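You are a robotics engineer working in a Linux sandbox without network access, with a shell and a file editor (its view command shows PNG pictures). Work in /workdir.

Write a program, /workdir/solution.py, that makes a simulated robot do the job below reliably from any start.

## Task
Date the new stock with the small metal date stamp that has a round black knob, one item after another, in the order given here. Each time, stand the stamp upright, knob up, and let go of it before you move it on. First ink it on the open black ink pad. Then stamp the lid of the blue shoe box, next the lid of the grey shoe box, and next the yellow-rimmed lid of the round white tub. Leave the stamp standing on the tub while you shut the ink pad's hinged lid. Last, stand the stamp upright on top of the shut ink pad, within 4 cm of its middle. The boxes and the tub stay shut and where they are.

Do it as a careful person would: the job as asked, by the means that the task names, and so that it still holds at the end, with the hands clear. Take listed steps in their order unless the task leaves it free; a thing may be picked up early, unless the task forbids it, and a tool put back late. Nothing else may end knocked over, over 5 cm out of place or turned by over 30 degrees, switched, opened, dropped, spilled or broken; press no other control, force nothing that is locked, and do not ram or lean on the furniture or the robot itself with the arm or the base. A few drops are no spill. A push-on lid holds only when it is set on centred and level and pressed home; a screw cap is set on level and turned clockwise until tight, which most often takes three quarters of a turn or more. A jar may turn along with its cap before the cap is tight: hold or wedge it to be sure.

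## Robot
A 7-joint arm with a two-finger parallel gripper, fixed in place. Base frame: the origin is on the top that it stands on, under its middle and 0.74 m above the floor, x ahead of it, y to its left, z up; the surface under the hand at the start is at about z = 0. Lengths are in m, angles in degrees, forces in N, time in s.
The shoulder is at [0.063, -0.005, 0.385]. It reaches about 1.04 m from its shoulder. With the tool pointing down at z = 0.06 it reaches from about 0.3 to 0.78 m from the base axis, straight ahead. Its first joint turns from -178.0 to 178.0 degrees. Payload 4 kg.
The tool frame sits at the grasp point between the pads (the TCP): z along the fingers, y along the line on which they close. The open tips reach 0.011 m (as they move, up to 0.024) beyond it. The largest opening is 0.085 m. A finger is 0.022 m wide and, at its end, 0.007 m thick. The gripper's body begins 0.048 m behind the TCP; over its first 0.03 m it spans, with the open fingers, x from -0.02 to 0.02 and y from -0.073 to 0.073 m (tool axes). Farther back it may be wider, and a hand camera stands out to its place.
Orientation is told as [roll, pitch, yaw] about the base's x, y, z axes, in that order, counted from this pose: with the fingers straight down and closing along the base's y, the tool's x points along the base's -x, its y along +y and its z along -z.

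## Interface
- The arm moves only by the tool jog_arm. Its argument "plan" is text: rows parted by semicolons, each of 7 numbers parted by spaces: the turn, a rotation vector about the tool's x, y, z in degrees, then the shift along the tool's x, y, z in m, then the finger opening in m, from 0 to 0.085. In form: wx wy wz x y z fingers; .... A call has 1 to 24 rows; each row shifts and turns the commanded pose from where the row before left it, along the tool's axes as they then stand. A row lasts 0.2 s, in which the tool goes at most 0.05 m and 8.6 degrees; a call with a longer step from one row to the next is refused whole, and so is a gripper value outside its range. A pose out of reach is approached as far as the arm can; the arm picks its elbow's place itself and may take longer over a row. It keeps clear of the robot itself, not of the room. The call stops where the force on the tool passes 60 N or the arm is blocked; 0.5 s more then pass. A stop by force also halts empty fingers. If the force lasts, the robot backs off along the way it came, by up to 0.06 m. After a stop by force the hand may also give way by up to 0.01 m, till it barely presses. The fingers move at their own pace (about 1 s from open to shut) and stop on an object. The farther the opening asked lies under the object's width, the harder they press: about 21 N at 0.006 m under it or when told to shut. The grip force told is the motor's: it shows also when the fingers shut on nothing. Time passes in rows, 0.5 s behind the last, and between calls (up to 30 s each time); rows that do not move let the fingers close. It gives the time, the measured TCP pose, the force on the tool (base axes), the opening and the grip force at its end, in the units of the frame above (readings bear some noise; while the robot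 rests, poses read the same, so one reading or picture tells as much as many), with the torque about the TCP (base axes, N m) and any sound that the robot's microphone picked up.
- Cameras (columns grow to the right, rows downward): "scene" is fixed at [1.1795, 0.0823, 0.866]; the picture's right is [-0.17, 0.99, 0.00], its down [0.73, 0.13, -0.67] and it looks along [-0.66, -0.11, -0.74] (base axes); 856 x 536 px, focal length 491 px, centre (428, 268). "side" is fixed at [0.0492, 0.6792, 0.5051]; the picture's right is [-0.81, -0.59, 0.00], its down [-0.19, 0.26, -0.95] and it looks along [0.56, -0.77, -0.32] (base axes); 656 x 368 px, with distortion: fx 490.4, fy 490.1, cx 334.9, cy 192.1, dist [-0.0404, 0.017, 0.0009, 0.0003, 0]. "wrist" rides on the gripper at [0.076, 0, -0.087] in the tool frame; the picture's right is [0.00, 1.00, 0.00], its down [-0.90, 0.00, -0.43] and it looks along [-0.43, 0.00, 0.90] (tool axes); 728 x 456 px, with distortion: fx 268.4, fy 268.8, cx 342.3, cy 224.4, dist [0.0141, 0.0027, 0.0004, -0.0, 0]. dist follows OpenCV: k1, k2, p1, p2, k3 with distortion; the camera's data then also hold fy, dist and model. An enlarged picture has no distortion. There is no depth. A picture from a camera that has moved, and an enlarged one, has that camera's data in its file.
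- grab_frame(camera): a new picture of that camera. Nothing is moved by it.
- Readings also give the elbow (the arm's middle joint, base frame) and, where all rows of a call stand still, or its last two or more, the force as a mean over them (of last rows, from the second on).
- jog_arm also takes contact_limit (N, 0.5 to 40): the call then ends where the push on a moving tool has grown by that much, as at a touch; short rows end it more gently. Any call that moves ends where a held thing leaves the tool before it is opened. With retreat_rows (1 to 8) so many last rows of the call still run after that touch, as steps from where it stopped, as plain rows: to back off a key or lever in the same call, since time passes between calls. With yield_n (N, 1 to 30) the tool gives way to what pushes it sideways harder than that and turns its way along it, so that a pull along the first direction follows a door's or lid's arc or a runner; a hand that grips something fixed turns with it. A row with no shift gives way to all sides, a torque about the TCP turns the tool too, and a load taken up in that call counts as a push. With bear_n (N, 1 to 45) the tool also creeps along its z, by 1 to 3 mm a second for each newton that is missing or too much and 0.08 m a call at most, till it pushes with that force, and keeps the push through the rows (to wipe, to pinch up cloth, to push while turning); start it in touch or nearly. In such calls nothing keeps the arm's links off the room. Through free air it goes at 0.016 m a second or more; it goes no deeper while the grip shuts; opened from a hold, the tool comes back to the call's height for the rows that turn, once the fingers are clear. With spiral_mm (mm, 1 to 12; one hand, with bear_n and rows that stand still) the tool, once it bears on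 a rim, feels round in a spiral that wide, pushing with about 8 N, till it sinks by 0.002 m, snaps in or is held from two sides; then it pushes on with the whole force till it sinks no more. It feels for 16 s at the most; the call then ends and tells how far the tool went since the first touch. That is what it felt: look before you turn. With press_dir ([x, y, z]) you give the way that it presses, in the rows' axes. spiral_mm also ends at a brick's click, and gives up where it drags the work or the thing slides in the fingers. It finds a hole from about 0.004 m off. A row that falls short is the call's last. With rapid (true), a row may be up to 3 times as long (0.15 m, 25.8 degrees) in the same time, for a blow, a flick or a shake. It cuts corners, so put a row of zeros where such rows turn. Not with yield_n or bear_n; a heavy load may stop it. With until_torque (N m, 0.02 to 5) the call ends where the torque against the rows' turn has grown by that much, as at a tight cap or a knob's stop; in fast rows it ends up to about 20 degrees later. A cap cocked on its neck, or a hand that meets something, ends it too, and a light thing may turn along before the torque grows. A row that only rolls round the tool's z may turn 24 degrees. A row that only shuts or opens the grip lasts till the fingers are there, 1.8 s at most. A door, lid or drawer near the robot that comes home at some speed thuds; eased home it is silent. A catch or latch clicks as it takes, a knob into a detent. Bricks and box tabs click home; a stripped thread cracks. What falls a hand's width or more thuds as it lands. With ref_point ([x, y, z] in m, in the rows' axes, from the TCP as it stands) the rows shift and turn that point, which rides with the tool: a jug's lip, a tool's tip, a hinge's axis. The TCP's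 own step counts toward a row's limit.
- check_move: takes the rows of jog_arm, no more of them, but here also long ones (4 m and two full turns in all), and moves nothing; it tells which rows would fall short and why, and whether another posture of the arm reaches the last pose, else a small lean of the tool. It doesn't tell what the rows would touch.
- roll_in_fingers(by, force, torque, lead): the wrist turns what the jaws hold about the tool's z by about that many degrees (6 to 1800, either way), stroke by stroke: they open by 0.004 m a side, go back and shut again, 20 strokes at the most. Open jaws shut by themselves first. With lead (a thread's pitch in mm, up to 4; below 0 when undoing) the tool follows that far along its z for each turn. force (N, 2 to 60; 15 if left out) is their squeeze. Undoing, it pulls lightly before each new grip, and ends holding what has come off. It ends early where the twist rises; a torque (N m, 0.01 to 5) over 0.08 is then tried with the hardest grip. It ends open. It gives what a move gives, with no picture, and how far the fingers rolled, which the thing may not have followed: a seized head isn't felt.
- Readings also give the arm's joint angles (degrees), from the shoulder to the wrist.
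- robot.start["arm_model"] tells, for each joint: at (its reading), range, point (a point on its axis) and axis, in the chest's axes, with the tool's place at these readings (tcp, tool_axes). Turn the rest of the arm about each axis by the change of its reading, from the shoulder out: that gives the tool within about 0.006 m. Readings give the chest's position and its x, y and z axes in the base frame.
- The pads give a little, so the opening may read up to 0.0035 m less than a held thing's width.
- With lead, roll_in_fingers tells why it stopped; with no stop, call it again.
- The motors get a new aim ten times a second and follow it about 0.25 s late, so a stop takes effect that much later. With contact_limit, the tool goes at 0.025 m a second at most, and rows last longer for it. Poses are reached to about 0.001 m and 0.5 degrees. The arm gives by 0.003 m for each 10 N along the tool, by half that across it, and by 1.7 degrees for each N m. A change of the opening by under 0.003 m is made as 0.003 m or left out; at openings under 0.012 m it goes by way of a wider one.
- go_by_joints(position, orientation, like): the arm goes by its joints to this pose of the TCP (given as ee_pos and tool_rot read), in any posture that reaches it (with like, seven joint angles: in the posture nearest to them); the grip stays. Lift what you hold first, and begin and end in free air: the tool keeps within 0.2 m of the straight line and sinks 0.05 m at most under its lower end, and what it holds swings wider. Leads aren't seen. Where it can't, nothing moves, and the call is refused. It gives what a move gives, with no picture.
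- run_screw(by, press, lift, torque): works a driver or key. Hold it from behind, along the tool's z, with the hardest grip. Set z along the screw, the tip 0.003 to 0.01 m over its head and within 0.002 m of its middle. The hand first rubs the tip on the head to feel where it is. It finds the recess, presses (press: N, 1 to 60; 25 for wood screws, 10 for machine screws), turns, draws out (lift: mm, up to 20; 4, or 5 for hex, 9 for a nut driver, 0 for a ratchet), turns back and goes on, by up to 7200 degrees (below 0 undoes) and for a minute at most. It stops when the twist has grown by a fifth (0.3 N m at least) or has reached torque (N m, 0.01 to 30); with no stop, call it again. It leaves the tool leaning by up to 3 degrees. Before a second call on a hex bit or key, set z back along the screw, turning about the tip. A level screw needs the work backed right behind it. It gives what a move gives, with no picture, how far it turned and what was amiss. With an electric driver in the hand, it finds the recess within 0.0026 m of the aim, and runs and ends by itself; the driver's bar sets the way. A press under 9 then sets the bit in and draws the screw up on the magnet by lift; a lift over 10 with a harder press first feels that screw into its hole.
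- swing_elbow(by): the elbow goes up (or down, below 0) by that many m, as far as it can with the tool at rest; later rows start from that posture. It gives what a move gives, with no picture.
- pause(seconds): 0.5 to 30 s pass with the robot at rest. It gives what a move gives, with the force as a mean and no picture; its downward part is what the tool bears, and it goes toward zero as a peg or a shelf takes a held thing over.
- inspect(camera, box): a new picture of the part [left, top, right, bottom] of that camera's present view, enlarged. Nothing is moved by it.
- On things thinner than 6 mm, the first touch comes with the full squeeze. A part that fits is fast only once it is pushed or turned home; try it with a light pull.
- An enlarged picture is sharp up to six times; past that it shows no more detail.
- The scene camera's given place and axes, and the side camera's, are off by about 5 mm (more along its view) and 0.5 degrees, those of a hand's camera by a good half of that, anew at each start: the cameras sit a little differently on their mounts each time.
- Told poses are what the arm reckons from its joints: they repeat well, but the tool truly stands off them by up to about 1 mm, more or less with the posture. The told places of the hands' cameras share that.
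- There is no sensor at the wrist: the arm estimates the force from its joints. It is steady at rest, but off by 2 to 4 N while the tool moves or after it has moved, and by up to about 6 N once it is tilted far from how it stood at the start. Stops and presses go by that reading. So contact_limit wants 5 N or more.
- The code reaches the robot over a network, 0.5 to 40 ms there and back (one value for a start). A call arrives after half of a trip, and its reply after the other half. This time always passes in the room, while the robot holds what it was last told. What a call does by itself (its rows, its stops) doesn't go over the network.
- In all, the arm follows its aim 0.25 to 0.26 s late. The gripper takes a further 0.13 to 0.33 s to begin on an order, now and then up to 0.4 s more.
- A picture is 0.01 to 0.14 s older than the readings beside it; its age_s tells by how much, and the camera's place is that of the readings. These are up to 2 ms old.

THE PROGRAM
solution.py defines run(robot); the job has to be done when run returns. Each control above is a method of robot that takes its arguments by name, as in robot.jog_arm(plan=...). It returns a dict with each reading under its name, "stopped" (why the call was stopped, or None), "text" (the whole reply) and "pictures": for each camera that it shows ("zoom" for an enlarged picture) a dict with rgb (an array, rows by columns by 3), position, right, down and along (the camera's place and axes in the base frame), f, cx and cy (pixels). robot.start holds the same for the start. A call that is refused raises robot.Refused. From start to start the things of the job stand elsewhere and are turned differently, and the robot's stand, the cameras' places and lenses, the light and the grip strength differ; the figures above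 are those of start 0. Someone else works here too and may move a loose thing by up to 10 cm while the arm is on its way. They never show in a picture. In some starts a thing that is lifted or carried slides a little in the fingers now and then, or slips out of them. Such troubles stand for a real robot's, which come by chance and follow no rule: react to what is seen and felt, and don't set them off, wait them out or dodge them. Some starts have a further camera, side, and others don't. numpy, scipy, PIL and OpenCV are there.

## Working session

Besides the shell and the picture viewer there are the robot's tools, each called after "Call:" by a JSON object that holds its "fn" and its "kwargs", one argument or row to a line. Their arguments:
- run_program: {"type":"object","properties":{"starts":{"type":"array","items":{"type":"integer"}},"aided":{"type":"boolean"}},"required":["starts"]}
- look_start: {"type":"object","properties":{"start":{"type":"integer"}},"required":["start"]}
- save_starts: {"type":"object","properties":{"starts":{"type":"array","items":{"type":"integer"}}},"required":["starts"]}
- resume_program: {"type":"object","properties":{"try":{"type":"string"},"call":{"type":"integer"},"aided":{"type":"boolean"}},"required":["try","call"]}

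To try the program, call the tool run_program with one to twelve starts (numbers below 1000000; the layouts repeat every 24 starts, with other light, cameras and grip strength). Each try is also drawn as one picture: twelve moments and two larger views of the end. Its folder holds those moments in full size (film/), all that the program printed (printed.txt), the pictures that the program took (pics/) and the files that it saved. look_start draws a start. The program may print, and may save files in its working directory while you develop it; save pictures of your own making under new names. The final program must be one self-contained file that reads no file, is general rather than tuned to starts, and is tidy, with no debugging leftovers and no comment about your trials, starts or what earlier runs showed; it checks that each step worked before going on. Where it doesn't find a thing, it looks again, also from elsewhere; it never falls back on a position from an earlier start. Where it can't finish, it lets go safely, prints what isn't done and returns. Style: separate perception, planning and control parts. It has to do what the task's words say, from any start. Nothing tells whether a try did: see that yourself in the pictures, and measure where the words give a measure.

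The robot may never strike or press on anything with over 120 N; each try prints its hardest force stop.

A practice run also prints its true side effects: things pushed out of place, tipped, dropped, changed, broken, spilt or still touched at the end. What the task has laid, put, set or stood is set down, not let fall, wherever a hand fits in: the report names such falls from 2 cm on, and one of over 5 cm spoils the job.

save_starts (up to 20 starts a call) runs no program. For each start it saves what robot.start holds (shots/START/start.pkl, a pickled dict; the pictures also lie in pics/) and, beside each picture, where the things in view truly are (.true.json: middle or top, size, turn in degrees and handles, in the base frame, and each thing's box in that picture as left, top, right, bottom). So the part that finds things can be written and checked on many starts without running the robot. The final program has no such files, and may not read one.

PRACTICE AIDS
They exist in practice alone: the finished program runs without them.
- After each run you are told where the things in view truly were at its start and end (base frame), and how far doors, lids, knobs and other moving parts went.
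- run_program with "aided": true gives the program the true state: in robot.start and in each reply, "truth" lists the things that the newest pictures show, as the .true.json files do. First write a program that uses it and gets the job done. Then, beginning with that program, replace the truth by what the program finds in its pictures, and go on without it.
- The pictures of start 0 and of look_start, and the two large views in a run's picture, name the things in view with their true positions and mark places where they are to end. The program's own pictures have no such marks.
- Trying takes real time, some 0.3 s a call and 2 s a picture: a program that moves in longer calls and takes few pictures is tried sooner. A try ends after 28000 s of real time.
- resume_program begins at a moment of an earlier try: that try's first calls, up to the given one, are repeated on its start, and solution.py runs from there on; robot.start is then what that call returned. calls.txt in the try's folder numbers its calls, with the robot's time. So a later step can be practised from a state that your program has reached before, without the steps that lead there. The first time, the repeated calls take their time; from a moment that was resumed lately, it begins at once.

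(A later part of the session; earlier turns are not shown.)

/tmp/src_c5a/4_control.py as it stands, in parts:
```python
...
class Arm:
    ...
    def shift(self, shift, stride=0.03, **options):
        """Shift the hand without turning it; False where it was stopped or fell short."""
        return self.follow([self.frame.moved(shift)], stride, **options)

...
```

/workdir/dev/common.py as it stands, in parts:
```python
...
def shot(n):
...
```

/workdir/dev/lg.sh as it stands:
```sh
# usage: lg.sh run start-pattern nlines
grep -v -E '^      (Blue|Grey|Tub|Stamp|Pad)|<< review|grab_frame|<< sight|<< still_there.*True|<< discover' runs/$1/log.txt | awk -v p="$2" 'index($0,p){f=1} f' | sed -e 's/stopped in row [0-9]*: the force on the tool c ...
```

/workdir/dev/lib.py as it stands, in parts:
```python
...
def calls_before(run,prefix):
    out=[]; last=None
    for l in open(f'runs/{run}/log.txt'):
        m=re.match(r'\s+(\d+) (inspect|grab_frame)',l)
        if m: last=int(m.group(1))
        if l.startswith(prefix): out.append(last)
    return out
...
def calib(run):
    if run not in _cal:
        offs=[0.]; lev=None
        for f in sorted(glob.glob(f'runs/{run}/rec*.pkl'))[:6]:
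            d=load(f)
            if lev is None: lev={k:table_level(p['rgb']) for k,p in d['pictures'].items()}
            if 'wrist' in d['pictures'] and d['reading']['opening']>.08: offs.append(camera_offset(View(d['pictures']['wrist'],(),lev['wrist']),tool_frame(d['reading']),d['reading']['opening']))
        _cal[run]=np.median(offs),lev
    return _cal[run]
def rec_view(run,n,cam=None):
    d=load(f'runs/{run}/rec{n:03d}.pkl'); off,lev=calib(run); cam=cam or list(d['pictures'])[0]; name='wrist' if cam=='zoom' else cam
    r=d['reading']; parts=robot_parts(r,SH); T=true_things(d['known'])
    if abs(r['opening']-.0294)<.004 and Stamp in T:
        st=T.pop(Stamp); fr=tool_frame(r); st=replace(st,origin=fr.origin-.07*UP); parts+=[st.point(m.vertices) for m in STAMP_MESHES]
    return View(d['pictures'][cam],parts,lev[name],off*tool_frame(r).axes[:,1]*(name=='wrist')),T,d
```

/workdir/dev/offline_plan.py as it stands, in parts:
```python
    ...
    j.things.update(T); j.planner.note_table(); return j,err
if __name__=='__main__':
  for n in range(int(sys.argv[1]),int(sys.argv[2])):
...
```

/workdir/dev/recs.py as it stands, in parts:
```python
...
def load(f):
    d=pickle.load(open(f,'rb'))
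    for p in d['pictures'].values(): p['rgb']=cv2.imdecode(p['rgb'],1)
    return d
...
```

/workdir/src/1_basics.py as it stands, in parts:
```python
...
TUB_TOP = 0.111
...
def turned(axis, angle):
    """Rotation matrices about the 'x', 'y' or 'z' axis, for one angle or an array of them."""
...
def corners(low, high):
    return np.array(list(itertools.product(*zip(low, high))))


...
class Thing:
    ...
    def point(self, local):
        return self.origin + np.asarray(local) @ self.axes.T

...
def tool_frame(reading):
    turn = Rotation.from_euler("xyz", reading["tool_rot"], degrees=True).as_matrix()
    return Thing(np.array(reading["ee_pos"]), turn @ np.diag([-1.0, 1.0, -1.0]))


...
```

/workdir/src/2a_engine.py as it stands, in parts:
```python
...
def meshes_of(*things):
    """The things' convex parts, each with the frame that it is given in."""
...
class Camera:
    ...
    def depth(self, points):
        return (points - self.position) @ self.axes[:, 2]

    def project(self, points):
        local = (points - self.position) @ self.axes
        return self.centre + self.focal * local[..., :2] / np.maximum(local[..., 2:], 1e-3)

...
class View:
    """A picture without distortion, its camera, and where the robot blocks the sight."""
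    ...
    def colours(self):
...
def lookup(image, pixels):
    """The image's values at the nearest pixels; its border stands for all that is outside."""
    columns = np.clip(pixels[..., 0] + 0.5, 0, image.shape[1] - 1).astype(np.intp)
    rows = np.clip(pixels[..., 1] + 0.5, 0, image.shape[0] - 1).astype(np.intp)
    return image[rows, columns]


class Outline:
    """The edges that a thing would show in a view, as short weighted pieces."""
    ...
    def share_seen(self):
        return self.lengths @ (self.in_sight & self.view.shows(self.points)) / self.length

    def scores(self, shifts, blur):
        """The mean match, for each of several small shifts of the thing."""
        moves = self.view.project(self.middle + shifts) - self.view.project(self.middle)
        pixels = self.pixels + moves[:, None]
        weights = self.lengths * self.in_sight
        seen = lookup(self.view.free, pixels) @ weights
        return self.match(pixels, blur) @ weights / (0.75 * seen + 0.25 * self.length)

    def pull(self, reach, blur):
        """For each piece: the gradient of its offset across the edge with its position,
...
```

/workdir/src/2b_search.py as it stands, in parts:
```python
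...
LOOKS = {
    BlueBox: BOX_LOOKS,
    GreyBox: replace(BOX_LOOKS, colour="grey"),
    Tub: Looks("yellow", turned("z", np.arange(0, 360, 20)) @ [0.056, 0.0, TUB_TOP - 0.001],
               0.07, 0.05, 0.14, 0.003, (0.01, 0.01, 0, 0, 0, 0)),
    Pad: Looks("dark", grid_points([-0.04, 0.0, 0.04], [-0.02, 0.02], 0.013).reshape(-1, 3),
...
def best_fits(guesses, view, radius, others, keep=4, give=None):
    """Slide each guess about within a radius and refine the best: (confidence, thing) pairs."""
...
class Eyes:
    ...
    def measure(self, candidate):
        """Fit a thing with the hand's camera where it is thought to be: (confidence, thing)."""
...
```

Call:
{"fn": "run_program", "kwargs": {
  "starts": [15,18,19,9,2,7],
  "aided": true
}}

```text
start 15: the program ran to its end; ended at 767 s after 427 calls; force stops 0; side effects: dater was dropped, not set down; picture: runs/015_start15/film.png
truly, at the start (base frame, m): date stamp middle [0.344, 0.103, 0.041], turned -66.0 degrees; ink pad middle [0.667, 0.107, 0.007], turned 86.0 degrees; box lid middle [0.82, -0.136, 0.102], turned 180.0 degrees; box lid middle [0.4, -0.136, 0.102], turned 180.0 degrees; lid middle [0.824, 0.064, 0.106], turned -115.0 degrees; ink pad lid middle [0.613, 0.111, 0.04], turned to 110.1 degrees (shut 0.0, open 180.0); shoe box middle [0.4, -0.136, 0.058], turned 180.0 degrees
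truly, at the end (base frame, m): date stamp middle [0.404, -0.137, 0.16], turned 138.0 degrees; ink pad middle [0.666, 0.11, 0.007], turned 83.0 degrees; box lid middle [0.819, -0.14, 0.102], turned -179.0 degrees; box lid middle [0.4, -0.138, 0.102], turned 180.0 degrees; lid middle [0.824, 0.064, 0.106], turned -115.0 degrees; ink pad lid middle [0.611, 0.116, 0.039], turned to 111.8 degrees (shut 0.0, open 180.0); shoe box middle [0.4, -0.138, 0.058], turned 180.0 degrees; shoe box middle [0.819, -0.14, 0.058], turned -179.0 degrees
truly, parts that move: ink pad lid turns from 0 (shut) to 180 (open) degrees: 110.1 at the start, 110.1 to 111.8 on the way, 111.8 at the end
   found Stamp([0.624, -0.016, 0.013] yaw 101 tilt 88 dir 11 ERR [-3, -1, 0] tyaw 101.0 ttilt 88) call 38
   found Stamp([0.568, -0.019, 0.013] yaw 105 tilt 88 dir 15 ERR [-2, 0, 0] tyaw 105.0 ttilt 88) call 61
NOTE 75 135.0 ['heard: thud', 'stopped: the held thing left the tool; the commanded pose is now the measured one']
SETBACK 75 135.0 travel_for the stamp has left the fingers
   found Stamp([0.445, -0.025, 0.031] yaw 123 tilt 104 dir 148 ERR [-4, -1, -1] tyaw -29.0 ttilt 104) call 88
   OK Pad after 182 s call 133
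MOVED 254.7 box0 [0.82, -0.136, 0.102] [0.819, -0.14, 0.102] 180.0 -179.0
   found Stamp([0.695, -0.002, 0.013] yaw -83 tilt 88 dir -173 ERR [-3, 0, 0] tyaw 97.0 ttilt 88) call 164
   OK BlueBox after 118 s call 212
   found Stamp([0.68, 0.057, 0.026] yaw -13 tilt 88 dir -103 ERR [5, 7, 12] tyaw -13.0 ttilt 89) call 262
   found Stamp([0.661, 0.029, 0.013] yaw -16 tilt 88 dir -106 ERR [-2, 0, 0] tyaw -16.0 ttilt 88) call 287
MOVED 538.3 ink pad [0.667, 0.107, 0.007] [0.666, 0.11, 0.007] 86.0 83.0
NOTE 299 538.3 ['stopped in row 6: the held thing left the tool; the commanded pose is now the measured one']
SETBACK 299 538.3 travel_for the stamp has left the fingers
   found Stamp([0.622, 0.051, 0.029] yaw 30 tilt 105 dir -59 ERR [-3, 1, 1] tyaw 28.0 ttilt 96) call 312
   OK BlueBox after 249 s call 363
   found Stamp([0.516, -0.121, 0.133] yaw -108 tilt 88 dir 162 ERR [0, 3, 0] tyaw 72.0 ttilt 88) call 396
   OK GreyBox after 87 s call 426
calls 427 pics 95 clock 766.8 cpu 118 {'take_stamp': 17, 'put_stamp': 9, 'push': 2, 'find': 8, 'shut_pad': 0, 'go_home': 1}

start 18: the program ran to its end; ended at 330 s after 214 calls; force stops 0; side effects: none; picture: runs/015_start18/film.png
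truly, at the start (base frame, m): date stamp middle [0.521, 0.188, 0.041], turned -86.0 degrees; ink pad middle [0.552, 0.084, 0.007], turned 162.0 degrees; box lid middle [0.826, -0.22, 0.102], turned 180.0 degrees; box lid middle [0.406, -0.22, 0.102], turned 180.0 degrees; lid middle [0.816, 0.005, 0.106], turned -87.0 degrees; ink pad lid middle [0.535, 0.032, 0.04], turned to 110.1 degrees (shut 0.0, open 180.0)
truly, at the end (base frame, m): date stamp middle [0.639, -0.039, 0.041], turned -24.0 degrees; ink pad middle [0.552, 0.084, 0.007], turned 162.0 degrees; box lid middle [0.826, -0.22, 0.102], turned 180.0 degrees; box lid middle [0.406, -0.22, 0.102], turned 180.0 degrees; lid middle [0.816, 0.005, 0.106], turned -87.0 degrees; ink pad lid middle [0.535, 0.032, 0.04], turned to 110.1 degrees (shut 0.0, open 180.0); soda crystals tub middle [0.816, 0.005, 0.054], turned -87.0 degrees; shoe box middle [0.406, -0.22, 0.058], turned 180.0 degrees; shoe box middle [0.826, -0.22, 0.058], turned 180.0 degrees
truly, parts that move: ink pad lid turns from 0 (shut) to 180 (open) degrees: 110.1 at the start, 110.1 to 110.1 on the way, 110.1 at the end
   found Stamp([0.688, -0.024, 0.03] yaw 161 tilt 103 dir 163 ERR [-3, 0, -1] tyaw -17.0 ttilt 104) call 40
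   OK Tub after 130 s call 109
   found Stamp([0.532, -0.16, 0.12] yaw 153 tilt 0 dir 0 ERR [-1, 0, 1] tyaw -28.0 ttilt 0) call 137
SETBACK 205 315.3 find the tub is nowhere to be seen
Not done: drop1, drop2, drop3 (the tub is nowhere to be seen).
calls 214 pics 67 clock 329.7 cpu 50 {'take_stamp': 8, 'put_stamp': 5, 'push': 0, 'find': 3, 'shut_pad': 0, 'go_home': 1}

start 19: the program ran to its end; ended at 436 s after 257 calls; force stops 0; side effects: dater tipped; dater was dropped, not set down; picture: runs/015_start19/film.png
truly, at the start (base frame, m): date stamp middle [0.407, 0.165, 0.041], turned -111.0 degrees; ink pad middle [0.559, 0.024, 0.007], turned 118.0 degrees; box lid middle [0.82, -0.175, 0.102], turned 180.0 degrees; box lid middle [0.4, -0.175, 0.102], turned 180.0 degrees; lid middle [0.939, 0.041, 0.106], turned -7.0 degrees; ink pad lid middle [0.511, -0.002, 0.04], turned to 110.1 degrees (shut 0.0, open 180.0); shoe box middle [0.4, -0.175, 0.058], turned 180.0 degrees; shoe box middle [0.82, -0.175, 0.058], turned 180.0 degrees
truly, at the end (base frame, m): date stamp middle [0.887, -0.041, 0.014], turned -156.0 degrees; ink pad middle [0.559, 0.024, 0.007], turned 118.0 degrees; box lid middle [0.82, -0.176, 0.102], turned 180.0 degrees; box lid middle [0.4, -0.175, 0.102], turned 180.0 degrees; lid middle [0.939, 0.041, 0.106], turned -7.0 degrees; ink pad lid middle [0.511, -0.002, 0.04], turned to 110.1 degrees (shut 0.0, open 180.0)
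truly, parts that move: ink pad lid turns from 0 (shut) to 180 (open) degrees: 110.1 at the start, 110.1 to 110.1 on the way, 110.1 at the end
   found Stamp([0.871, -0.005, 0.009] yaw 30 tilt 72 dir -62 ERR [2, 2, 8] tyaw -156.0 ttilt 88) call 50
SETBACK 57 103.6 travel_for there is no way to reach it
   found Stamp([0.87, -0.006, 0.01] yaw 21 tilt 76 dir -68 ERR [-3, -1, 6] tyaw -156.0 ttilt 88) call 87
SETBACK 92 166.8 travel_for there is no way to reach it
   found Stamp([0.869, -0.003, 0.013] yaw 24 tilt 88 dir -66 ERR [-2, 1, 0] tyaw -156.0 ttilt 88) call 102
SETBACK 108 189.5 travel_for there is no way to reach it
   found Stamp([0.869, -0.003, 0.013] yaw 24 tilt 88 dir -66 ERR [-2, 1, 0] tyaw -156.0 ttilt 88) call 118
SETBACK 124 211.7 travel_for there is no way to reach it
   found Stamp([0.869, -0.006, 0.011] yaw 21 tilt 74 dir -68 ERR [-3, -1, 8] tyaw -156.0 ttilt 88) call 154
SETBACK 159 273.9 travel_for there is no way to reach it
   found Stamp([0.869, -0.003, 0.013] yaw 24 tilt 88 dir -66 ERR [-2, 1, 0] tyaw -156.0 ttilt 88) call 169
SETBACK 175 297.3 travel_for there is no way to reach it
   found Stamp([0.869, -0.003, 0.013] yaw 24 tilt 88 dir -66 ERR [-2, 1, 0] tyaw -156.0 ttilt 88) call 185
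SETBACK 191 320.2 travel_for there is no way to reach it
   found Stamp([0.871, -0.008, 0.01] yaw 26 tilt 75 dir -65 ERR [0, -2, 6] tyaw -156.0 ttilt 88) call 219
SETBACK 224 388.4 travel_for there is no way to reach it
   found Stamp([0.869, -0.003, 0.013] yaw 24 tilt 88 dir -66 ERR [-2, 1, 0] tyaw -156.0 ttilt 88) call 234
SETBACK 240 411.5 travel_for there is no way to reach it
   found Stamp([0.869, -0.003, 0.013] yaw 24 tilt 88 dir -66 ERR [-2, 1, 0] tyaw -156.0 ttilt 88) call 250
SETBACK 256 434.4 travel_for there is no way to reach it
Not done: drop0, drop1, drop2, drop3 (there is no way to reach it).
calls 257 pics 72 clock 435.7 cpu 100 {'take_stamp': 11, 'put_stamp': 0, 'push': 0, 'find': 10, 'shut_pad': 0, 'go_home': 11}

start 9: the program ran to its end; ended at 351 s after 180 calls; force stops 0; side effects: dater tipped; dater was dropped, not set down; picture: runs/015_start9/film.png
truly, at the start (base frame, m): date stamp middle [0.356, 0.154, 0.041], turned 137.0 degrees; ink pad middle [0.645, 0.058, 0.007], turned -102.0 degrees; box lid middle [0.82, -0.128, 0.102], turned 180.0 degrees; box lid middle [0.4, -0.128, 0.102], turned 180.0 degrees; lid middle [0.862, 0.121, 0.106], turned 81.0 degrees; ink pad lid middle [0.698, 0.046, 0.04], turned to 110.1 degrees (shut 0.0, open 180.0); shoe box middle [0.4, -0.128, 0.058], turned 180.0 degrees
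truly, at the end (base frame, m): date stamp middle [0.716, 0.013, 0.014], turned -6.0 degrees; ink pad middle [0.643, 0.058, 0.007], turned -102.0 degrees; box lid middle [0.82, -0.128, 0.102], turned 180.0 degrees; box lid middle [0.4, -0.128, 0.102], turned 180.0 degrees; lid middle [0.862, 0.121, 0.106], turned 81.0 degrees; ink pad lid middle [0.686, 0.048, 0.044], turned to 93.0 degrees (shut 0.0, open 180.0)
truly, parts that move: ink pad lid turns from 0 (shut) to 180 (open) degrees: 110.1 at the start, 93 to 110.1 on the way, 93 at the end
   found Stamp([0.72, 0.051, 0.013] yaw -7 tilt 88 dir -97 ERR [-1, -2, 0] tyaw -6.0 ttilt 88) call 39
SETBACK 44 92.3 travel_for there is no way to reach it
   found Stamp([0.718, 0.05, 0.023] yaw -6 tilt 88 dir -96 ERR [-2, -3, 11] tyaw -6.0 ttilt 88) call 54
SETBACK 59 121.0 travel_for there is no way to reach it
   found Stamp([0.72, 0.051, 0.015] yaw -6 tilt 88 dir -96 ERR [0, -2, 3] tyaw -6.0 ttilt 88) call 69
SETBACK 74 147.8 travel_for there is no way to reach it
   found Stamp([0.718, 0.05, 0.023] yaw -5 tilt 88 dir -95 ERR [-2, -3, 10] tyaw -6.0 ttilt 88) call 84
SETBACK 89 177.9 travel_for there is no way to reach it
   found Stamp([0.719, 0.05, 0.022] yaw -6 tilt 88 dir -96 ERR [-1, -3, 10] tyaw -6.0 ttilt 88) call 99
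SETBACK 104 206.7 travel_for there is no way to reach it
   found Stamp([0.72, 0.051, 0.015] yaw -5 tilt 88 dir -95 ERR [0, -2, 2] tyaw -6.0 ttilt 88) call 114
SETBACK 119 234.6 travel_for there is no way to reach it
   found Stamp([0.718, 0.05, 0.026] yaw -5 tilt 88 dir -95 ERR [-2, -4, 13] tyaw -6.0 ttilt 88) call 129
SETBACK 134 264.4 travel_for there is no way to reach it
   found Stamp([0.72, 0.051, 0.014] yaw -6 tilt 88 dir -96 ERR [0, -2, 2] tyaw -6.0 ttilt 88) call 144
SETBACK 149 291.9 travel_for there is no way to reach it
   found Stamp([0.719, 0.05, 0.022] yaw -6 tilt 88 dir -96 ERR [-2, -3, 10] tyaw -6.0 ttilt 88) call 159
SETBACK 164 321.6 travel_for there is no way to reach it
   found Stamp([0.718, 0.05, 0.022] yaw -6 tilt 88 dir -96 ERR [-2, -3, 9] tyaw -6.0 ttilt 88) call 174
SETBACK 179 350.1 travel_for there is no way to reach it
Not done: drop0, drop1, drop2, drop3 (there is no way to reach it).
calls 180 pics 59 clock 351.4 cpu 88 {'take_stamp': 11, 'put_stamp': 0, 'push': 0, 'find': 10, 'shut_pad': 0, 'go_home': 11}

start 2: the program ran to its end; ended at 638 s after 391 calls; force stops 0; side effects: dater was dropped, not set down; picture: runs/015_start2/film.png
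truly, at the start (base frame, m): date stamp middle [0.411, 0.31, 0.041], turned -179.0 degrees; ink pad middle [0.438, 0.469, 0.007], turned -167.0 degrees; box lid middle [0.729, 0.418, 0.102], turned -135.0 degrees; box lid middle [0.432, 0.121, 0.102], turned -135.0 degrees; lid middle [0.702, 0.678, 0.106], turned -57.0 degrees; ink pad lid middle [0.45, 0.416, 0.04], turned to 110.1 degrees (shut 0.0, open 180.0)
truly, at the end (base frame, m): date stamp middle [0.436, 0.464, 0.054], turned -69.0 degrees; ink pad middle [0.437, 0.465, 0.007], turned -167.0 degrees; box lid middle [0.729, 0.418, 0.102], turned -135.0 degrees; box lid middle [0.432, 0.121, 0.102], turned -135.0 degrees; lid middle [0.702, 0.678, 0.106], turned -57.0 degrees; ink pad lid middle [0.454, 0.394, 0.002], turned to 179.8 degrees (shut 0.0, open 180.0); shoe box middle [0.729, 0.418, 0.058], turned -135.0 degrees; shoe box middle [0.432, 0.121, 0.058], turned -135.0 degrees; soda crystals tub middle [0.702, 0.678, 0.054], turned -57.0 degrees
truly, parts that move: ink pad lid turns from 0 (shut) to 180 (open) degrees: 110.1 at the start, 110.1 to 179.8 on the way, 179.8 at the end
   found Stamp([0.418, 0.486, 0.026] yaw -2 tilt 88 dir -92 ERR [0, 3, 1] tyaw 178.0 ttilt 90) call 41
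   OK Pad after 63 s call 67
   found Stamp([0.572, 0.585, 0.013] yaw 58 tilt 88 dir -32 ERR [1, 5, 0] tyaw 58.0 ttilt 88) call 96
   found Stamp([0.501, 0.569, 0.013] yaw 60 tilt 88 dir -30 ERR [3, 4, 0] tyaw 60.0 ttilt 88) call 119
   OK BlueBox after 135 s call 166
   found Stamp([0.598, 0.698, 0.03] yaw 141 tilt 104 dir 136 ERR [1, 5, -1] tyaw -44.0 ttilt 104) call 192
SETBACK 206 340.3 take_stamp the hand was stopped on its way
   found Stamp([0.633, 0.721, 0.013] yaw -134 tilt 88 dir 136 ERR [2, 4, 0] tyaw -134.0 ttilt 88) call 222
   found Stamp([0.589, 0.515, 0.013] yaw -133 tilt 88 dir 137 ERR [0, 4, 0] tyaw -133.0 ttilt 88) call 249
   OK Pad after 198 s call 298
MOVED 521.8 ink pad [0.438, 0.468, 0.007] [0.437, 0.465, 0.007] -167.0 -167.0
   found Stamp([0.415, 0.263, 0.024] yaw -143 tilt 90 dir 82 ERR [2, 4, 0] tyaw 82.0 ttilt 90) call 326
SETBACK 350 578.7 set_down the stamp did not come to rest where it should
SETBACK 358 590.6 set_down the stamp did not come to rest where it should
   OK Pad after 116 s call 390
calls 391 pics 87 clock 638.1 cpu 92 {'take_stamp': 16, 'put_stamp': 9, 'push': 2, 'find': 7, 'shut_pad': 0, 'go_home': 1}

start 7: the program ran to its end; ended at 265 s after 151 calls; force stops 0; side effects: dater tipped; dater was dropped, not set down; picture: runs/015_start7/film.png
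truly, at the start (base frame, m): date stamp middle [0.564, 0.419, 0.041], turned -131.0 degrees; ink pad middle [0.552, 0.07, 0.007], turned -3.0 degrees; box lid middle [0.294, -0.17, 0.102], turned 90.0 degrees; box lid middle [0.294, 0.25, 0.102], turned 90.0 degrees; lid middle [0.481, -0.089, 0.106], turned -23.0 degrees; ink pad lid middle [0.555, 0.124, 0.04], turned to 110.1 degrees (shut 0.0, open 180.0); green-striped trainer middle [0.07, 0.618, 0.447], turned 180.0 degrees; shoe box middle [0.294, 0.25, 0.058], turned 90.0 degrees; trail shoe middle [0.062, 0.619, 0.278], turned -179.0 degrees; green-striped trainer middle [0.069, 0.731, 0.446], turned 179.0 degrees; knit trainer middle [0.055, 0.628, 0.623], turned -178.0 degrees; trail shoe middle [0.06, 0.731, 0.277], turned 179.0 degrees; mesh trainer middle [0.062, 0.629, 0.101], turned -179.0 degrees
truly, at the end (base frame, m): date stamp middle [0.279, 0.025, 0.014], turned -157.0 degrees; ink pad middle [0.552, 0.07, 0.007], turned -3.0 degrees; box lid middle [0.294, -0.17, 0.102], turned 90.0 degrees; box lid middle [0.294, 0.25, 0.102], turned 90.0 degrees; lid middle [0.481, -0.089, 0.106], turned -23.0 degrees; ink pad lid middle [0.555, 0.124, 0.04], turned to 110.1 degrees (shut 0.0, open 180.0); soda crystals tub middle [0.481, -0.089, 0.054], turned -23.0 degrees
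truly, parts that move: ink pad lid turns from 0 (shut) to 180 (open) degrees: 110.1 at the start, 110.1 to 110.1 on the way, 110.1 at the end
   found Stamp([0.298, 0.075, 0.024] yaw 71 tilt 90 dir -64 ERR [-1, -2, 0] tyaw -64.0 ttilt 90) call 38
   found Stamp([0.264, 0.062, 0.013] yaw 22 tilt 88 dir -68 ERR [0, -1, 0] tyaw -157.0 ttilt 88) call 62
SETBACK 65 114.2 travel_for there is no way to reach it
   found Stamp([0.263, 0.061, 0.013] yaw 23 tilt 88 dir -67 ERR [0, -2, 0] tyaw -157.0 ttilt 88) call 72
SETBACK 75 129.7 travel_for there is no way to reach it
   found Stamp([0.264, 0.06, 0.013] yaw 22 tilt 88 dir -68 ERR [0, -2, 0] tyaw -157.0 ttilt 88) call 93
SETBACK 96 170.8 travel_for there is no way to reach it
   found Stamp([0.264, 0.061, 0.013] yaw 22 tilt 88 dir -68 ERR [0, -2, 0] tyaw -157.0 ttilt 88) call 103
SETBACK 106 186.8 travel_for there is no way to reach it
   found Stamp([0.265, 0.061, 0.013] yaw 22 tilt 88 dir -68 ERR [1, -2, 0] tyaw -157.0 ttilt 88) call 113
SETBACK 116 203.3 travel_for there is no way to reach it
   found Stamp([0.263, 0.062, 0.013] yaw 24 tilt 88 dir -66 ERR [1, 0, 0] tyaw -157.0 ttilt 88) call 126
SETBACK 130 231.4 travel_for there is no way to reach it
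   found Stamp([0.264, 0.06, 0.013] yaw 22 tilt 88 dir -68 ERR [0, -2, 0] tyaw -157.0 ttilt 88) call 137
SETBACK 140 247.4 travel_for there is no way to reach it
   found Stamp([0.264, 0.061, 0.013] yaw 22 tilt 88 dir -68 ERR [1, -2, 0] tyaw -157.0 ttilt 88) call 147
SETBACK 150 263.6 travel_for there is no way to reach it
Not done: drop0, drop1, drop2, drop3 (there is no way to reach it).
calls 151 pics 61 clock 264.9 cpu 90 {'take_stamp': 11, 'put_stamp': 0, 'push': 1, 'find': 9, 'shut_pad': 0, 'go_home': 9}
```

```bash
cd /workdir; W=260 bash dev/lg.sh 015_start18 '   137 ' 400 | grep -v -E '^   [0-9]+ (jog|go_)' | head -70
```

```text
   137 inspect {'camera': 'wrist','box': [231,63,452,284]}
<< measure(Stamp([0.533,-0.161,0.12] yaw 152 tilt 0 dir 0)) -> [0.661,Stamp([0.532,-0.16,0.12] yaw 153 tilt 0 dir 0 ERR [-1,0,1] tyaw -28.0 ttilt 0)]  0.7s
<< examine -> [0.661,Stamp([0.532,-0.16,0.12] yaw 153 tilt 0 dir 0 ERR [-1,0,1] tyaw -28.0 ttilt 0)]  0.8s
<< find -> None  6.2s
<< travel_for(..) -> Move([0.532,-0.16,0.19,-18.738,20.0] Hold(height=0.07,width=0.03,opening=0.052) False)  0.6s
   141 inspect {'camera': 'wrist','box': [228,94,456,322]}
<< measure(Stamp([0.532,-0.16,0.12] yaw 153 tilt 0 dir 0)) -> [0.627,Stamp([0.533,-0.16,0.12] yaw 153 tilt 0 dir 0 ERR [0,0,1] tyaw -28.0 ttilt 0)]  0.7s
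<< take_stamp -> None  7.6s
>> put_stamp(Tub)
<< travel_for(..) -> [Move([0.814,0.0,0.181,0.036,20.0] None True),[0.776,0.0,0.221,0.036,20.0]]  0.1s
   149 inspect {'camera': 'wrist','box': [170,32,514,376]}
<< measure(Tub([0.814,0.0,0.0] yaw 0)) -> [0.325,Tub([0.812,0.003,0.0] yaw 0 ERR [-4,-2] tyaw -87.0)]  0.1s
<< candidates(Tub([0.814,0.0,0.0] yaw 0),[..]) -> [[0.294,Tub([0.812,0.003,0.0] yaw 0 ERR [-4,-2] tyaw -87.0)]]  0.0s
   151 inspect {'camera': 'wrist','box': [167,35,510,378]}
<< measure(Tub([0.812,0.003,0.0] yaw 0)) -> [0.283,Tub([0.812,0.003,0.0] yaw 0 ERR [-4,-2] tyaw -87.0)]  0.1s
>> find(Tub([0.814,0.0,0.0] yaw 0))
<< candidates(Tub([0.814,0.0,0.0] yaw 0),[..,..,..],6) -> [[0.821,Tub([0.806,0.006,0.0] yaw 0 ERR [-10,1] tyaw -87.0)],[0.769,Tub([0.815,0.006,0.0] yaw 0 ERR [-1,1] tyaw -87.0)],[0.709,Tub([0.816,0.003,0.0] yaw 0 ERR [0,-2] tyaw -87.0)]]  0.1s
>> examine(Tub([0.806,0.006,0.0] yaw 0))
   158 inspect {'camera': 'wrist','box': [198,30,487,319]}
<< measure(Tub([0.806,0.006,0.0] yaw 0)) -> [0.320,Tub([0.814,0.004,0.0] yaw 0 ERR [-2,-1] tyaw -87.0)]  0.1s
   161 inspect {'camera': 'wrist','box': [197,30,486,319]}
<< measure(Tub([0.806,0.006,0.0] yaw 0)) -> [0.330,Tub([0.815,0.003,0.0] yaw 0 ERR [-1,-2] tyaw -87.0)]  0.1s
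   168 inspect {'camera': 'wrist','box': [198,30,487,319]}
<< measure(Tub([0.806,0.006,0.0] yaw 0)) -> [0.372,Tub([0.817,0.004,0.0] yaw 0 ERR [1,-1] tyaw -87.0)]  0.1s
<< examine -> [0.372,Tub([0.817,0.004,0.0] yaw 0 ERR [1,-1] tyaw -87.0)]  0.3s
<< candidates(Tub([0.814,0.0,0.0] yaw 0),[..,..,..],6) -> [[0.821,Tub([0.806,0.006,0.0] yaw 0 ERR [-10,1] tyaw -87.0)],[0.755,Tub([0.815,0.006,0.0] yaw 0 ERR [-1,1] tyaw -87.0)],[0.710,Tub([0.817,0.005,0.0] yaw 0 ERR [1,0] tyaw -87.0)]]  0.1s
<< candidates(Tub([0.814,0.0,0.0] yaw 0),[..,..,..],6) -> [[0.820,Tub([0.806,0.006,0.0] yaw 0 ERR [-10,1] tyaw -87.0)],[0.753,Tub([0.815,0.006,0.0] yaw 0 ERR [-1,1] tyaw -87.0)],[0.546,Tub([0.814,0.004,0.0] yaw 0 ERR [-2,-1] tyaw -87.0)]]  0.1s
<< candidates(Tub([0.814,0.0,0.0] yaw 0),[..,..,..],6) -> [[0.819,Tub([0.806,0.006,0.0] yaw 0 ERR [-10,1] tyaw -87.0)],[0.761,Tub([0.815,0.006,0.0] yaw 0 ERR [-1,1] tyaw -87.0)],[0.719,Tub([0.816,-0.001,0.0] yaw 0 ERR [0,-6] tyaw -87.0)]]  0.1s
<< candidates(Tub([0.814,0.0,0.0] yaw 0),[..,..,..],6) -> [[0.819,Tub([0.806,0.006,0.0] yaw 0 ERR [-10,1] tyaw -87.0)],[0.757,Tub([0.815,0.006,0.0] yaw 0 ERR [-1,1] tyaw -87.0)],[0.712,Tub([0.806,-0.003,0.0] yaw 0 ERR [-10,-8] tyaw -87.0)]]  0.1s
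<< candidates(Tub([0.814,0.0,0.0] yaw 0),[..,..,..],6) -> [[0.820,Tub([0.806,0.006,0.0] yaw 0 ERR [-10,1] tyaw -87.0)],[0.772,Tub([0.815,0.006,0.0] yaw 0 ERR [-1,1] tyaw -87.0)],[0.713,Tub([0.816,0.003,0.0] yaw 0 ERR [0,-2] tyaw -87.0)]]  0.1s
<< candidates(Tub([0.814,0.0,0.0] yaw 0),[..,..,..],6) -> [[0.822,Tub([0.806,0.006,0.0] yaw 0 ERR [-10,1] tyaw -87.0)],[0.755,Tub([0.815,0.006,0.0] yaw 0 ERR [-1,1] tyaw -87.0)],[0.684,Tub([0.813,0.006,0.0] yaw 0 ERR [-3,1] tyaw -87.0)]]  0.1s
<< find RAISED Unfinished('the tub is nowhere to be seen')
<< put_stamp RAISED Unfinished('the tub is nowhere to be seen')
>> withdraw()
>> put_stamp(None)
<< travel_for(..) -> [Move([0.64,-0.04,0.07,-13.925,20.0] None False),[0.64,-0.04,0.09,-13.925,20.0]]  0.1s
>> set_down([0.64,-0.04,0.07,-13.925,20.0],0.040)
<< set_down -> None  0.0s
   212 inspect {'camera': 'wrist','box': [228,95,454,320]}
<< measure(Stamp([0.64,-0.04,0.0] yaw 158 tilt 0 dir -7)) -> [0.714,Stamp([0.639,-0.039,0.0] yaw 156 tilt 0 dir -8 ERR [0,0,-1] tyaw -24.0 ttilt 0)]  0.9s
<< put_stamp -> False  1.5s
<< withdraw -> None  1.5s
```

```bash
cd /workdir; cat > /tmp/d.py <<'EOF'
exec(open('dev/lib.py').read())
ims=[]
for run,n in (('015_start18',149),('015_start18',158),('015_start18',168),('015_start18',107),('015_start18',150),('015_start18',155)):
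  try:
    v,T,d=rec_view(run,n); tub=T[Tub]
    others=meshes_of(*[t for k,t in T.items() if k is not Tub])
    sc,t=best_fits([tub],v,.02,others)[0]
    looks=LOOKS[Tub]; e=Outline(v,meshes_of(t),others).scores(np.zeros((1,3)),looks.grain/2)[0]
    marks=t.point(looks.marks); px=v.project(marks)
    print(n,sc,e,v.level,lookup(v.colours['yellow'],px).mean(),np.median(lookup(v.rgb,px),axis=0))
    im=v.rgb[...,::-1].copy()
    for p in px: cv2.circle(im,tuple(p.round().astype(int).tolist()),2,(255,0,255),-1)
    ims.append(cv2.resize(im,(500,500)))
  except Exception as e: print(n,e)
while len(ims)<6: ims.append(0*ims[0])
cv2.imwrite('dev/s.png',np.vstack([np.hstack(ims[:3]),np.hstack(ims[3:6])]))
EOF
python /tmp/d.py
```

```text
149 0.36739794728136693 0.5510969209220504 156.0 0.4444444444444444 [146.   94.   62.5]
158 0.33622915070982223 0.515189827700534 156.0 0.5555555555555556 [139.5 104.5  58. ]
168 0.3670027279658089 0.5623428896250298 156.0 0.5555555555555556 [173.5 146.   63. ]
107 [Errno 2] No such file or directory: 'runs/015_start18/rec107.pkl'
150 0.3744103325164108 0.5616154987746163 156.0 0.4444444444444444 [158.5  96.5  68.5]
155 0.813222015684173 0.813222015684173 156.0 1.0 [199.5 183.5  81.5]
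```

View /workdir/dev/s.png

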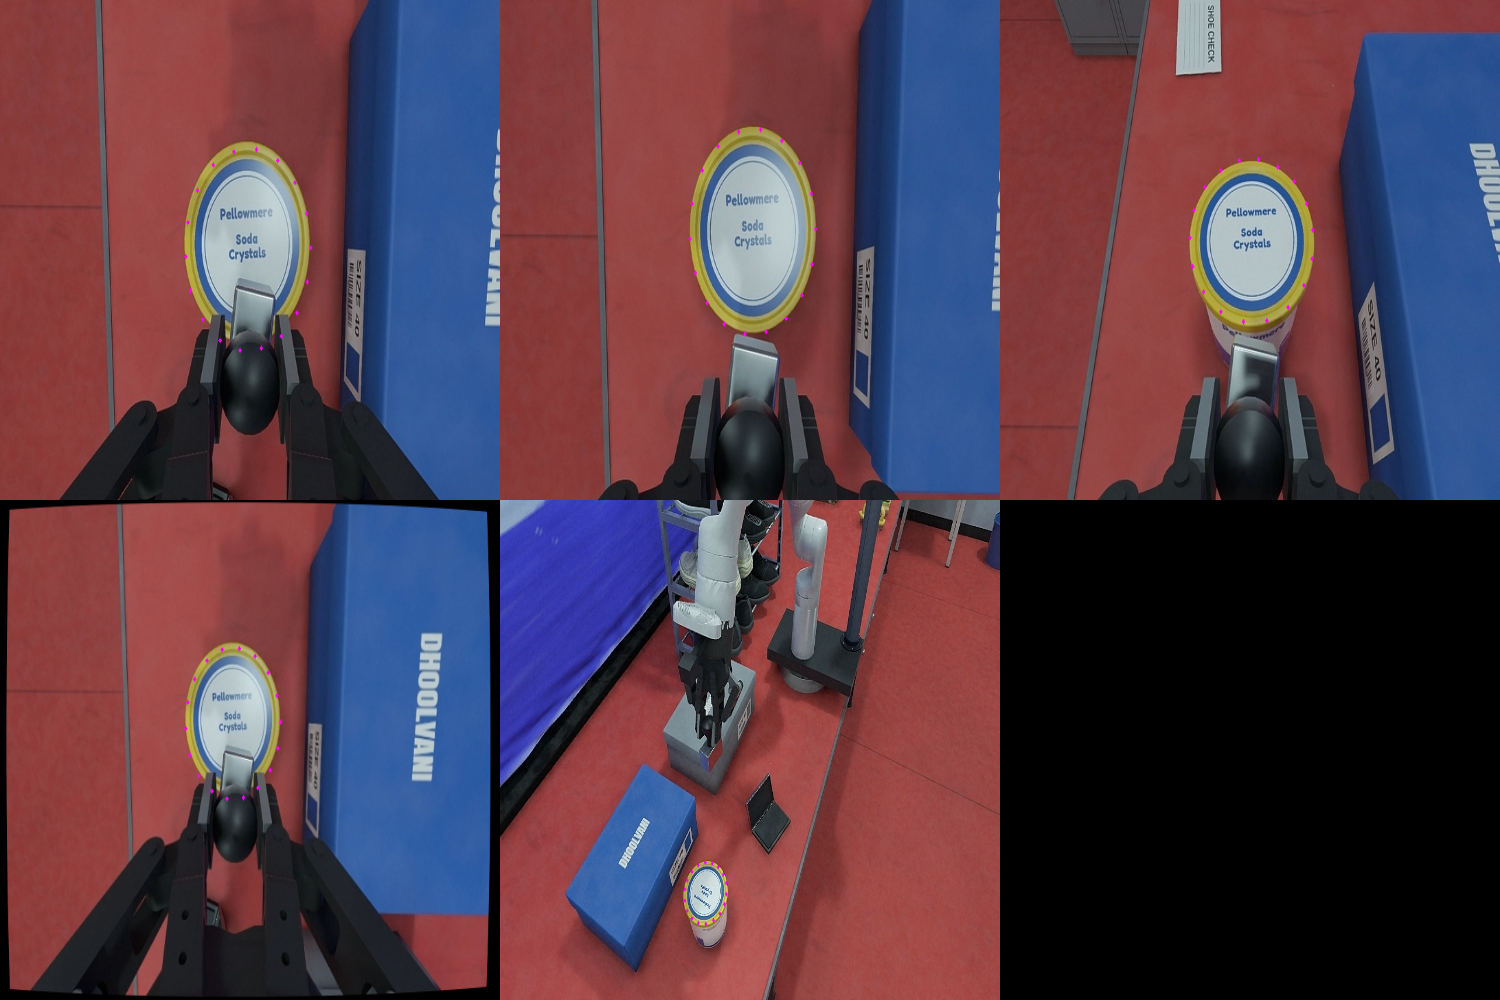

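```bash
cd /workdir; python - <<'EOF'
import json,glob
for n in range(20):
    d={}
    for f in glob.glob(f'shots/{n}/pics/*.true.json'):
        for t in json.load(open(f))['things']: d[t['name']]=t
    print(n,[(k,d[k].get('size'),d[k].get('foot_top_z')) for k in ('lid','box lid','date stamp') if k in d])
EOF
cat > /tmp/d.py <<'EOF'
exec(open('dev/lib.py').read())
for run in sorted(glob.glob('runs/01[0235]_*')):
    run=run[5:]; out=[]
    for n in calls_before(run,'<< measure(Tub')[:3]:
        try: v,T,d=rec_view(run,n)
        except Exception as e: continue
        if Tub not in T: continue
        tub=T[Tub]; others=meshes_of(*[t for k,t in T.items() if k is not Tub])
        sc,t=best_fits([tub],v,.02,others)[0]
        sc2,t2=best_fits([tub],v,.02,others,give=(.01,.01,.01,0,0,0))[0]
        rs=np.arange(.046,.062,.002)
        sh=[lookup(v.colours['yellow'],v.project(t.point(turned("z", np.arange(0, 360, 20)) @ [r, 0.0, TUB_TOP - 0.001]))).mean() for r in rs]
        print(run,n,'%.2f %.2f dz %.0f'%(sc,sc2,1000*t2.origin[2]),np.round(sh,1))
EOF
python /tmp/d.py
```

```text
0 [('lid', [0.118, 0.118, 0.01], [0.102, 0.111]), ('box lid', [0.319, 0.199, 0.036], [0.084, 0.12]), ('date stamp', [0.048, 0.03, 0.081], [0.0, 0.081])]
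1 [('lid', [0.118, 0.118, 0.01], [0.102, 0.111]), ('box lid', [0.319, 0.199, 0.036], [0.084, 0.12]), ('date stamp', [0.048, 0.03, 0.081], [0.0, 0.081])]
2 [('lid', [0.118, 0.118, 0.01], [0.102, 0.111]), ('box lid', [0.319, 0.199, 0.036], [0.084, 0.12]), ('date stamp', [0.048, 0.03, 0.081], [0.0, 0.081])]
3 [('lid', [0.118, 0.118, 0.01], [0.102, 0.111]), ('box lid', [0.319, 0.199, 0.036], [0.084, 0.12]), ('date stamp', [0.048, 0.03, 0.081], [0.0, 0.081])]
4 [('lid', [0.118, 0.118, 0.01], [0.102, 0.111]), ('box lid', [0.319, 0.199, 0.036], [0.084, 0.12]), ('date stamp', [0.048, 0.03, 0.081], [0.0, 0.081])]
5 [('lid', [0.118, 0.118, 0.01], [0.102, 0.111]), ('box lid', [0.319, 0.199, 0.036], [0.084, 0.12]), ('date stamp', [0.048, 0.03, 0.081], [0.0, 0.081])]
6 [('lid', [0.118, 0.118, 0.01], [0.102, 0.111]), ('box lid', [0.319, 0.199, 0.036], [0.084, 0.12]), ('date stamp', [0.048, 0.03, 0.081], [0.0, 0.081])]
7 [('lid', [0.118, 0.118, 0.01], [0.102, 0.111]), ('box lid', [0.319, 0.199, 0.036], [0.084, 0.12]), ('date stamp', [0.048, 0.03, 0.081], [0.0, 0.081])]
8 [('lid', [0.118, 0.118, 0.01], [0.102, 0.111]), ('box lid', [0.319, 0.199, 0.036], [0.084, 0.12]), ('date stamp', [0.048, 0.03, 0.081], [0.0, 0.081])]
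9 [('lid', [0.118, 0.118, 0.01], [0.102, 0.111]), ('box lid', [0.319, 0.199, 0.036], [0.084, 0.12]), ('date stamp', [0.048, 0.03, 0.081], [0.0, 0.081])]
10 [('lid', [0.118, 0.118, 0.01], [0.102, 0.111]), ('box lid', [0.319, 0.199, 0.036], [0.084, 0.12]), ('date stamp', [0.048, 0.03, 0.081], [0.0, 0.081])]
11 [('lid', [0.118, 0.118, 0.01], [0.102, 0.111]), ('box lid', [0.319, 0.199, 0.036], [0.084, 0.12]), ('date stamp', [0.048, 0.03, 0.081], [0.0, 0.081])]
12 [('lid', [0.118, 0.118, 0.01], [0.102, 0.111]), ('box lid', [0.319, 0.199, 0.036], [0.084, 0.12]), ('date stamp', [0.048, 0.03, 0.081], [0.0, 0.081])]
13 [('lid', [0.118, 0.118, 0.01], [0.102, 0.111]), ('box lid', [0.319, 0.199, 0.036], [0.084, 0.12]), ('date stamp', [0.048, 0.03, 0.081], [0.0, 0.081])]
14 [('lid', [0.118, 0.118, 0.01], [0.102, 0.111]), ('box lid', [0.319, 0.199, 0.036], [0.084, 0.12]), ('date stamp', [0.048, 0.03, 0.081], [0.0, 0.081])]
15 [('lid', [0.118, 0.118, 0.01], [0.102, 0.111]), ('box lid', [0.319, 0.199, 0.036], [0.084, 0.12]), ('date stamp', [0.048, 0.03, 0.081], [0.0, 0.081])]
16 [('lid', [0.118, 0.118, 0.01], [0.102, 0.111]), ('box lid', [0.319, 0.199, 0.036], [0.084, 0.12]), ('date stamp', [0.048, 0.03, 0.081], [0.0, 0.081])]
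17 [('lid', [0.118, 0.118, 0.01], [0.102, 0.111]), ('box lid', [0.319, 0.199, 0.036], [0.084, 0.12]), ('date stamp', [0.048, 0.03, 0.081], [0.0, 0.081])]
18 [('lid', [0.118, 0.118, 0.01], [0.102, 0.111]), ('box lid', [0.319, 0.199, 0.036], [0.084, 0.12]), ('date stamp', [0.048, 0.03, 0.081], [0.0, 0.081])]
19 [('lid', [0.118, 0.118, 0.01], [0.102, 0.111]), ('box lid', [0.319, 0.199, 0.036], [0.084, 0.12]), ('date stamp', [0.048, 0.03, 0.081], [0.0, 0.081])]
010_start10 77 0.78 0.80 dz -4 [0.  0.1 0.4 0.8 0.8 0.8 0.5 0.1]
010_start11 78 0.80 0.80 dz -1 [0.  0.  0.  0.8 0.8 0.8 0.8 0. ]
010_start12 119 0.14 0.40 dz -12 [0.1 0.4 0.7 0.8 0.7 0.3 0.2 0.2]
010_start12 121 0.10 0.40 dz -12 [0.  0.4 0.6 0.8 0.8 0.2 0.2 0.2]
010_start12 131 0.77 0.80 dz -7 [0.  0.  0.8 1.  0.9 1.  0.3 0. ]
010_start13 85 0.77 0.82 dz -5 [0.  0.  0.6 0.9 0.9 0.9 0.8 0. ]
010_start14 79 0.80 0.80 dz -2 [0.  0.  0.3 0.9 0.8 0.8 0.8 0. ]
010_start3 81 0.78 0.78 dz -1 [0.  0.  0.2 0.8 0.8 0.8 0.8 0. ]
012_start0 188 0.39 0.35 dz -14 [0.  0.  0.4 0.8 0.8 0.9 0.3 0.2]
012_start4 194 0.16 0.39 dz -9 [0.4 0.6 0.7 0.8 0.6 0.3 0.2 0.1]
012_start4 207 0.27 0.27 dz -7 [0.  0.  0.3 0.5 0.6 0.6 0.3 0. ]
013_start18 60 0.19 0.51 dz -17 [0.4 0.6 0.6 0.4 0.4 0.5 0.4 0.2]
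013_start18 62 0.24 0.51 dz -15 [0.1 0.4 0.7 0.9 0.9 0.4 0.3 0.2]
013_start18 73 0.32 0.88 dz -14 [0.  0.4 1.  1.  1.  0.6 0.  0. ]
013_start19 66 0.66 0.48 dz -25 [0.  0.  0.9 0.9 0.8 0.8 0.3 0. ]
013_start6 211 0.39 0.32 dz -19 [0.  0.1 0.6 0.8 0.7 0.7 0.3 0.1]
013_start6 515 0.36 0.31 dz -20 [0.  0.  0.6 0.8 0.8 0.8 0.4 0.1]
013_start9 57 0.38 0.45 dz -6 [0.  0.  0.3 0.7 0.6 0.6 0.2 0. ]
013_start9 104 0.57 0.79 dz -8 [0.  0.2 0.4 0.8 0.8 0.6 0.4 0. ]
015_start18 100 0.18 0.42 dz -16 [0.4 0.6 0.6 0.6 0.4 0.4 0.3 0.2]
015_start18 149 0.37 0.69 dz -13 [0.2 0.3 0.5 0.8 0.6 0.4 0.3 0. ]
015_start18 151 0.37 0.69 dz -13 [0.2 0.3 0.4 0.8 0.6 0.4 0.3 0. ]
```

```bash
cd /workdir; cat > dev/camfit.py <<'EOF'
exec(open('dev/lib.py').read())
def camfit(run,maxn=14):
    """camera pose error in the tool frame, from truth"""
    data=[]
    for f in sorted(glob.glob(f'runs/{run}/rec*.pkl')):
        n=int(f[-7:-4]); d=pickle.load(open(f,'rb'))
        cam='wrist' if 'wrist' in d['pictures'] else 'zoom' if 'zoom' in d['pictures'] else None
        if not cam or n>150: continue
        v,T,d=rec_view(run,n,cam); 
        if len(T)<4: continue
        data.append((v,T,tool_frame(d['reading']),v.camera))
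    data=data[::max(1,len(data)//maxn)]
    x=np.zeros(6)
    for reach in (.008,.006,.004,.003,.002,.0015,.0012,.001,.001):
        A=np.zeros((6,6)); b=np.zeros(6)
        for v,T,fr,c0 in data:
            R=Rotation.from_rotvec(c0.axes@x[3:]).as_matrix()
            v.camera=replace(c0,position=c0.position+c0.axes@x[:3],axes=R@c0.axes); v.project=v.camera.project
            for k,t in T.items():
                if k is Stamp: continue
                o=Outline(v,meshes_of(t)[:1],meshes_of(*[q for kk,q in T.items() if kk is not k])+meshes_of(t)[1:])
                if o.share_seen()<.3 or v.camera.depth(t.origin)>.55 or v.camera.depth(t.origin)<.1: continue
                g,off,w=o.pull(reach,reach/2)
                rows=-np.column_stack([g@c0.axes,np.cross(o.points-v.camera.position,g)@c0.axes])
                A+=rows.T*w@rows; b+=rows.T*w@off
        x+=1.3*np.linalg.solve(A+np.diag([1e-4]*3+[1e-5]*3),b)
    return x
if __name__=='__main__':
  for run in sys.argv[1:]:
    x=camfit(run); print(run,'shift(right,down,along) mm',np.round(x[:3]*1000,1),'turn deg',np.round(np.degrees(x[3:]),2),flush=True)
EOF
OMP_NUM_THREADS=1 python dev/camfit.py 015_start18 015_start19 015_start2 015_start15 015_start7 015_start9 013_start6 013_start17 &
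OMP_NUM_THREADS=1 python dev/camfit.py 010_start10 010_start11 010_start12 010_start13 010_start14 010_start3 012_start0 012_start4; wait
```

```text
015_start18 shift(right,down,along) mm [-0.3 -0.9 -9. ] turn deg [-0.4  -0.14 -0.07]
010_start10 shift(right,down,along) mm [ 0.3 -0.8 -3.3] turn deg [ 0.09 -0.06 -0.14]
010_start11 shift(right,down,along) mm [-0.7 -1.4  2.8] turn deg [-0.49  0.29  0.05]
015_start19 shift(right,down,along) mm [ 0.4 -1.4 -1.7] turn deg [-0.18 -0.04 -0.07]
010_start12 shift(right,down,along) mm [ 0.4 -1.1 -3.4] turn deg [ 0.37 -0.11  0.26]
015_start2 shift(right,down,along) mm [ 0.2  2.5 -2.8] turn deg [-0.33 -0.27  0.23]
010_start13 shift(right,down,along) mm [0.4 1.4 0.1] turn deg [ 0.21 -0.19  0.11]
015_start15 shift(right,down,along) mm [-0.6 -2.  -3.2] turn deg [-0.01  0.07  0.11]
015_start7 shift(right,down,along) mm [ 0.4  0.1 -5.5] turn deg [ 0.1  -0.34 -0.09]
010_start14 shift(right,down,along) mm [-0.  -1.6  1.4] turn deg [-0.59  0.07  0.29]
015_start9 shift(right,down,along) mm [ 0.5  3.6 -3.7] turn deg [ 0.17 -0.37  0.18]
013_start6 shift(right,down,along) mm [-0.8  1.9  0.7] turn deg [ 0.2  -0.03  0.23]
010_start3 shift(right,down,along) mm [0.3 4.9 1.9] turn deg [ 0.24 -0.13 -0.12]
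012_start0 shift(right,down,along) mm [ 0.7  1.5 -0.7] turn deg [ 0.25 -0.25  0.23]
013_start17 shift(right,down,along) mm [ 0.7  1.7 -0.5] turn deg [ 0.   -0.02  0.13]
012_start4 shift(right,down,along) mm [-2.7  2.5 -1.9] turn deg [ 0.33  0.64 -0.06]
```

```bash
cd /workdir; cat > /tmp/d.py <<'EOF'
exec(open('dev/lib.py').read())
ims=[]
for n in (18,7,3,11,9,14):
    s,k=shot(n); v=View(s['pictures']['wrist'],(),150); fr=tool_frame(s)
    im=v.rgb[...,::-1].copy(); im=(255*(im/255.)**.55).astype(np.uint8)
    c=v.project(fr.point([0,0,0.0])); x0,y0=int(c[0])-190,int(c[1])-70; Z=2.6
    im=cv2.resize(im[y0:y0+150,x0:x0+380],None,fx=Z,fy=Z,interpolation=cv2.INTER_CUBIC)
    for side in(-1,1):
        for p in corners((-.011,side*.0425,.011-.0375),(.011,side*.0495,.011)):
            q=(v.project(fr.point(p))-[x0,y0]+.5)*Z; cv2.circle(im,tuple(q.round().astype(int).tolist()),2,(0,255,0),-1)
    cv2.putText(im,str(n),(5,20),0,.7,(0,255,255),2); ims.append(im)
cv2.imwrite('dev/s.png',np.vstack([np.hstack(ims[i:i+2]) for i in (0,2,4)]))
EOF
python /tmp/d.py
```

```text
(no output)
```

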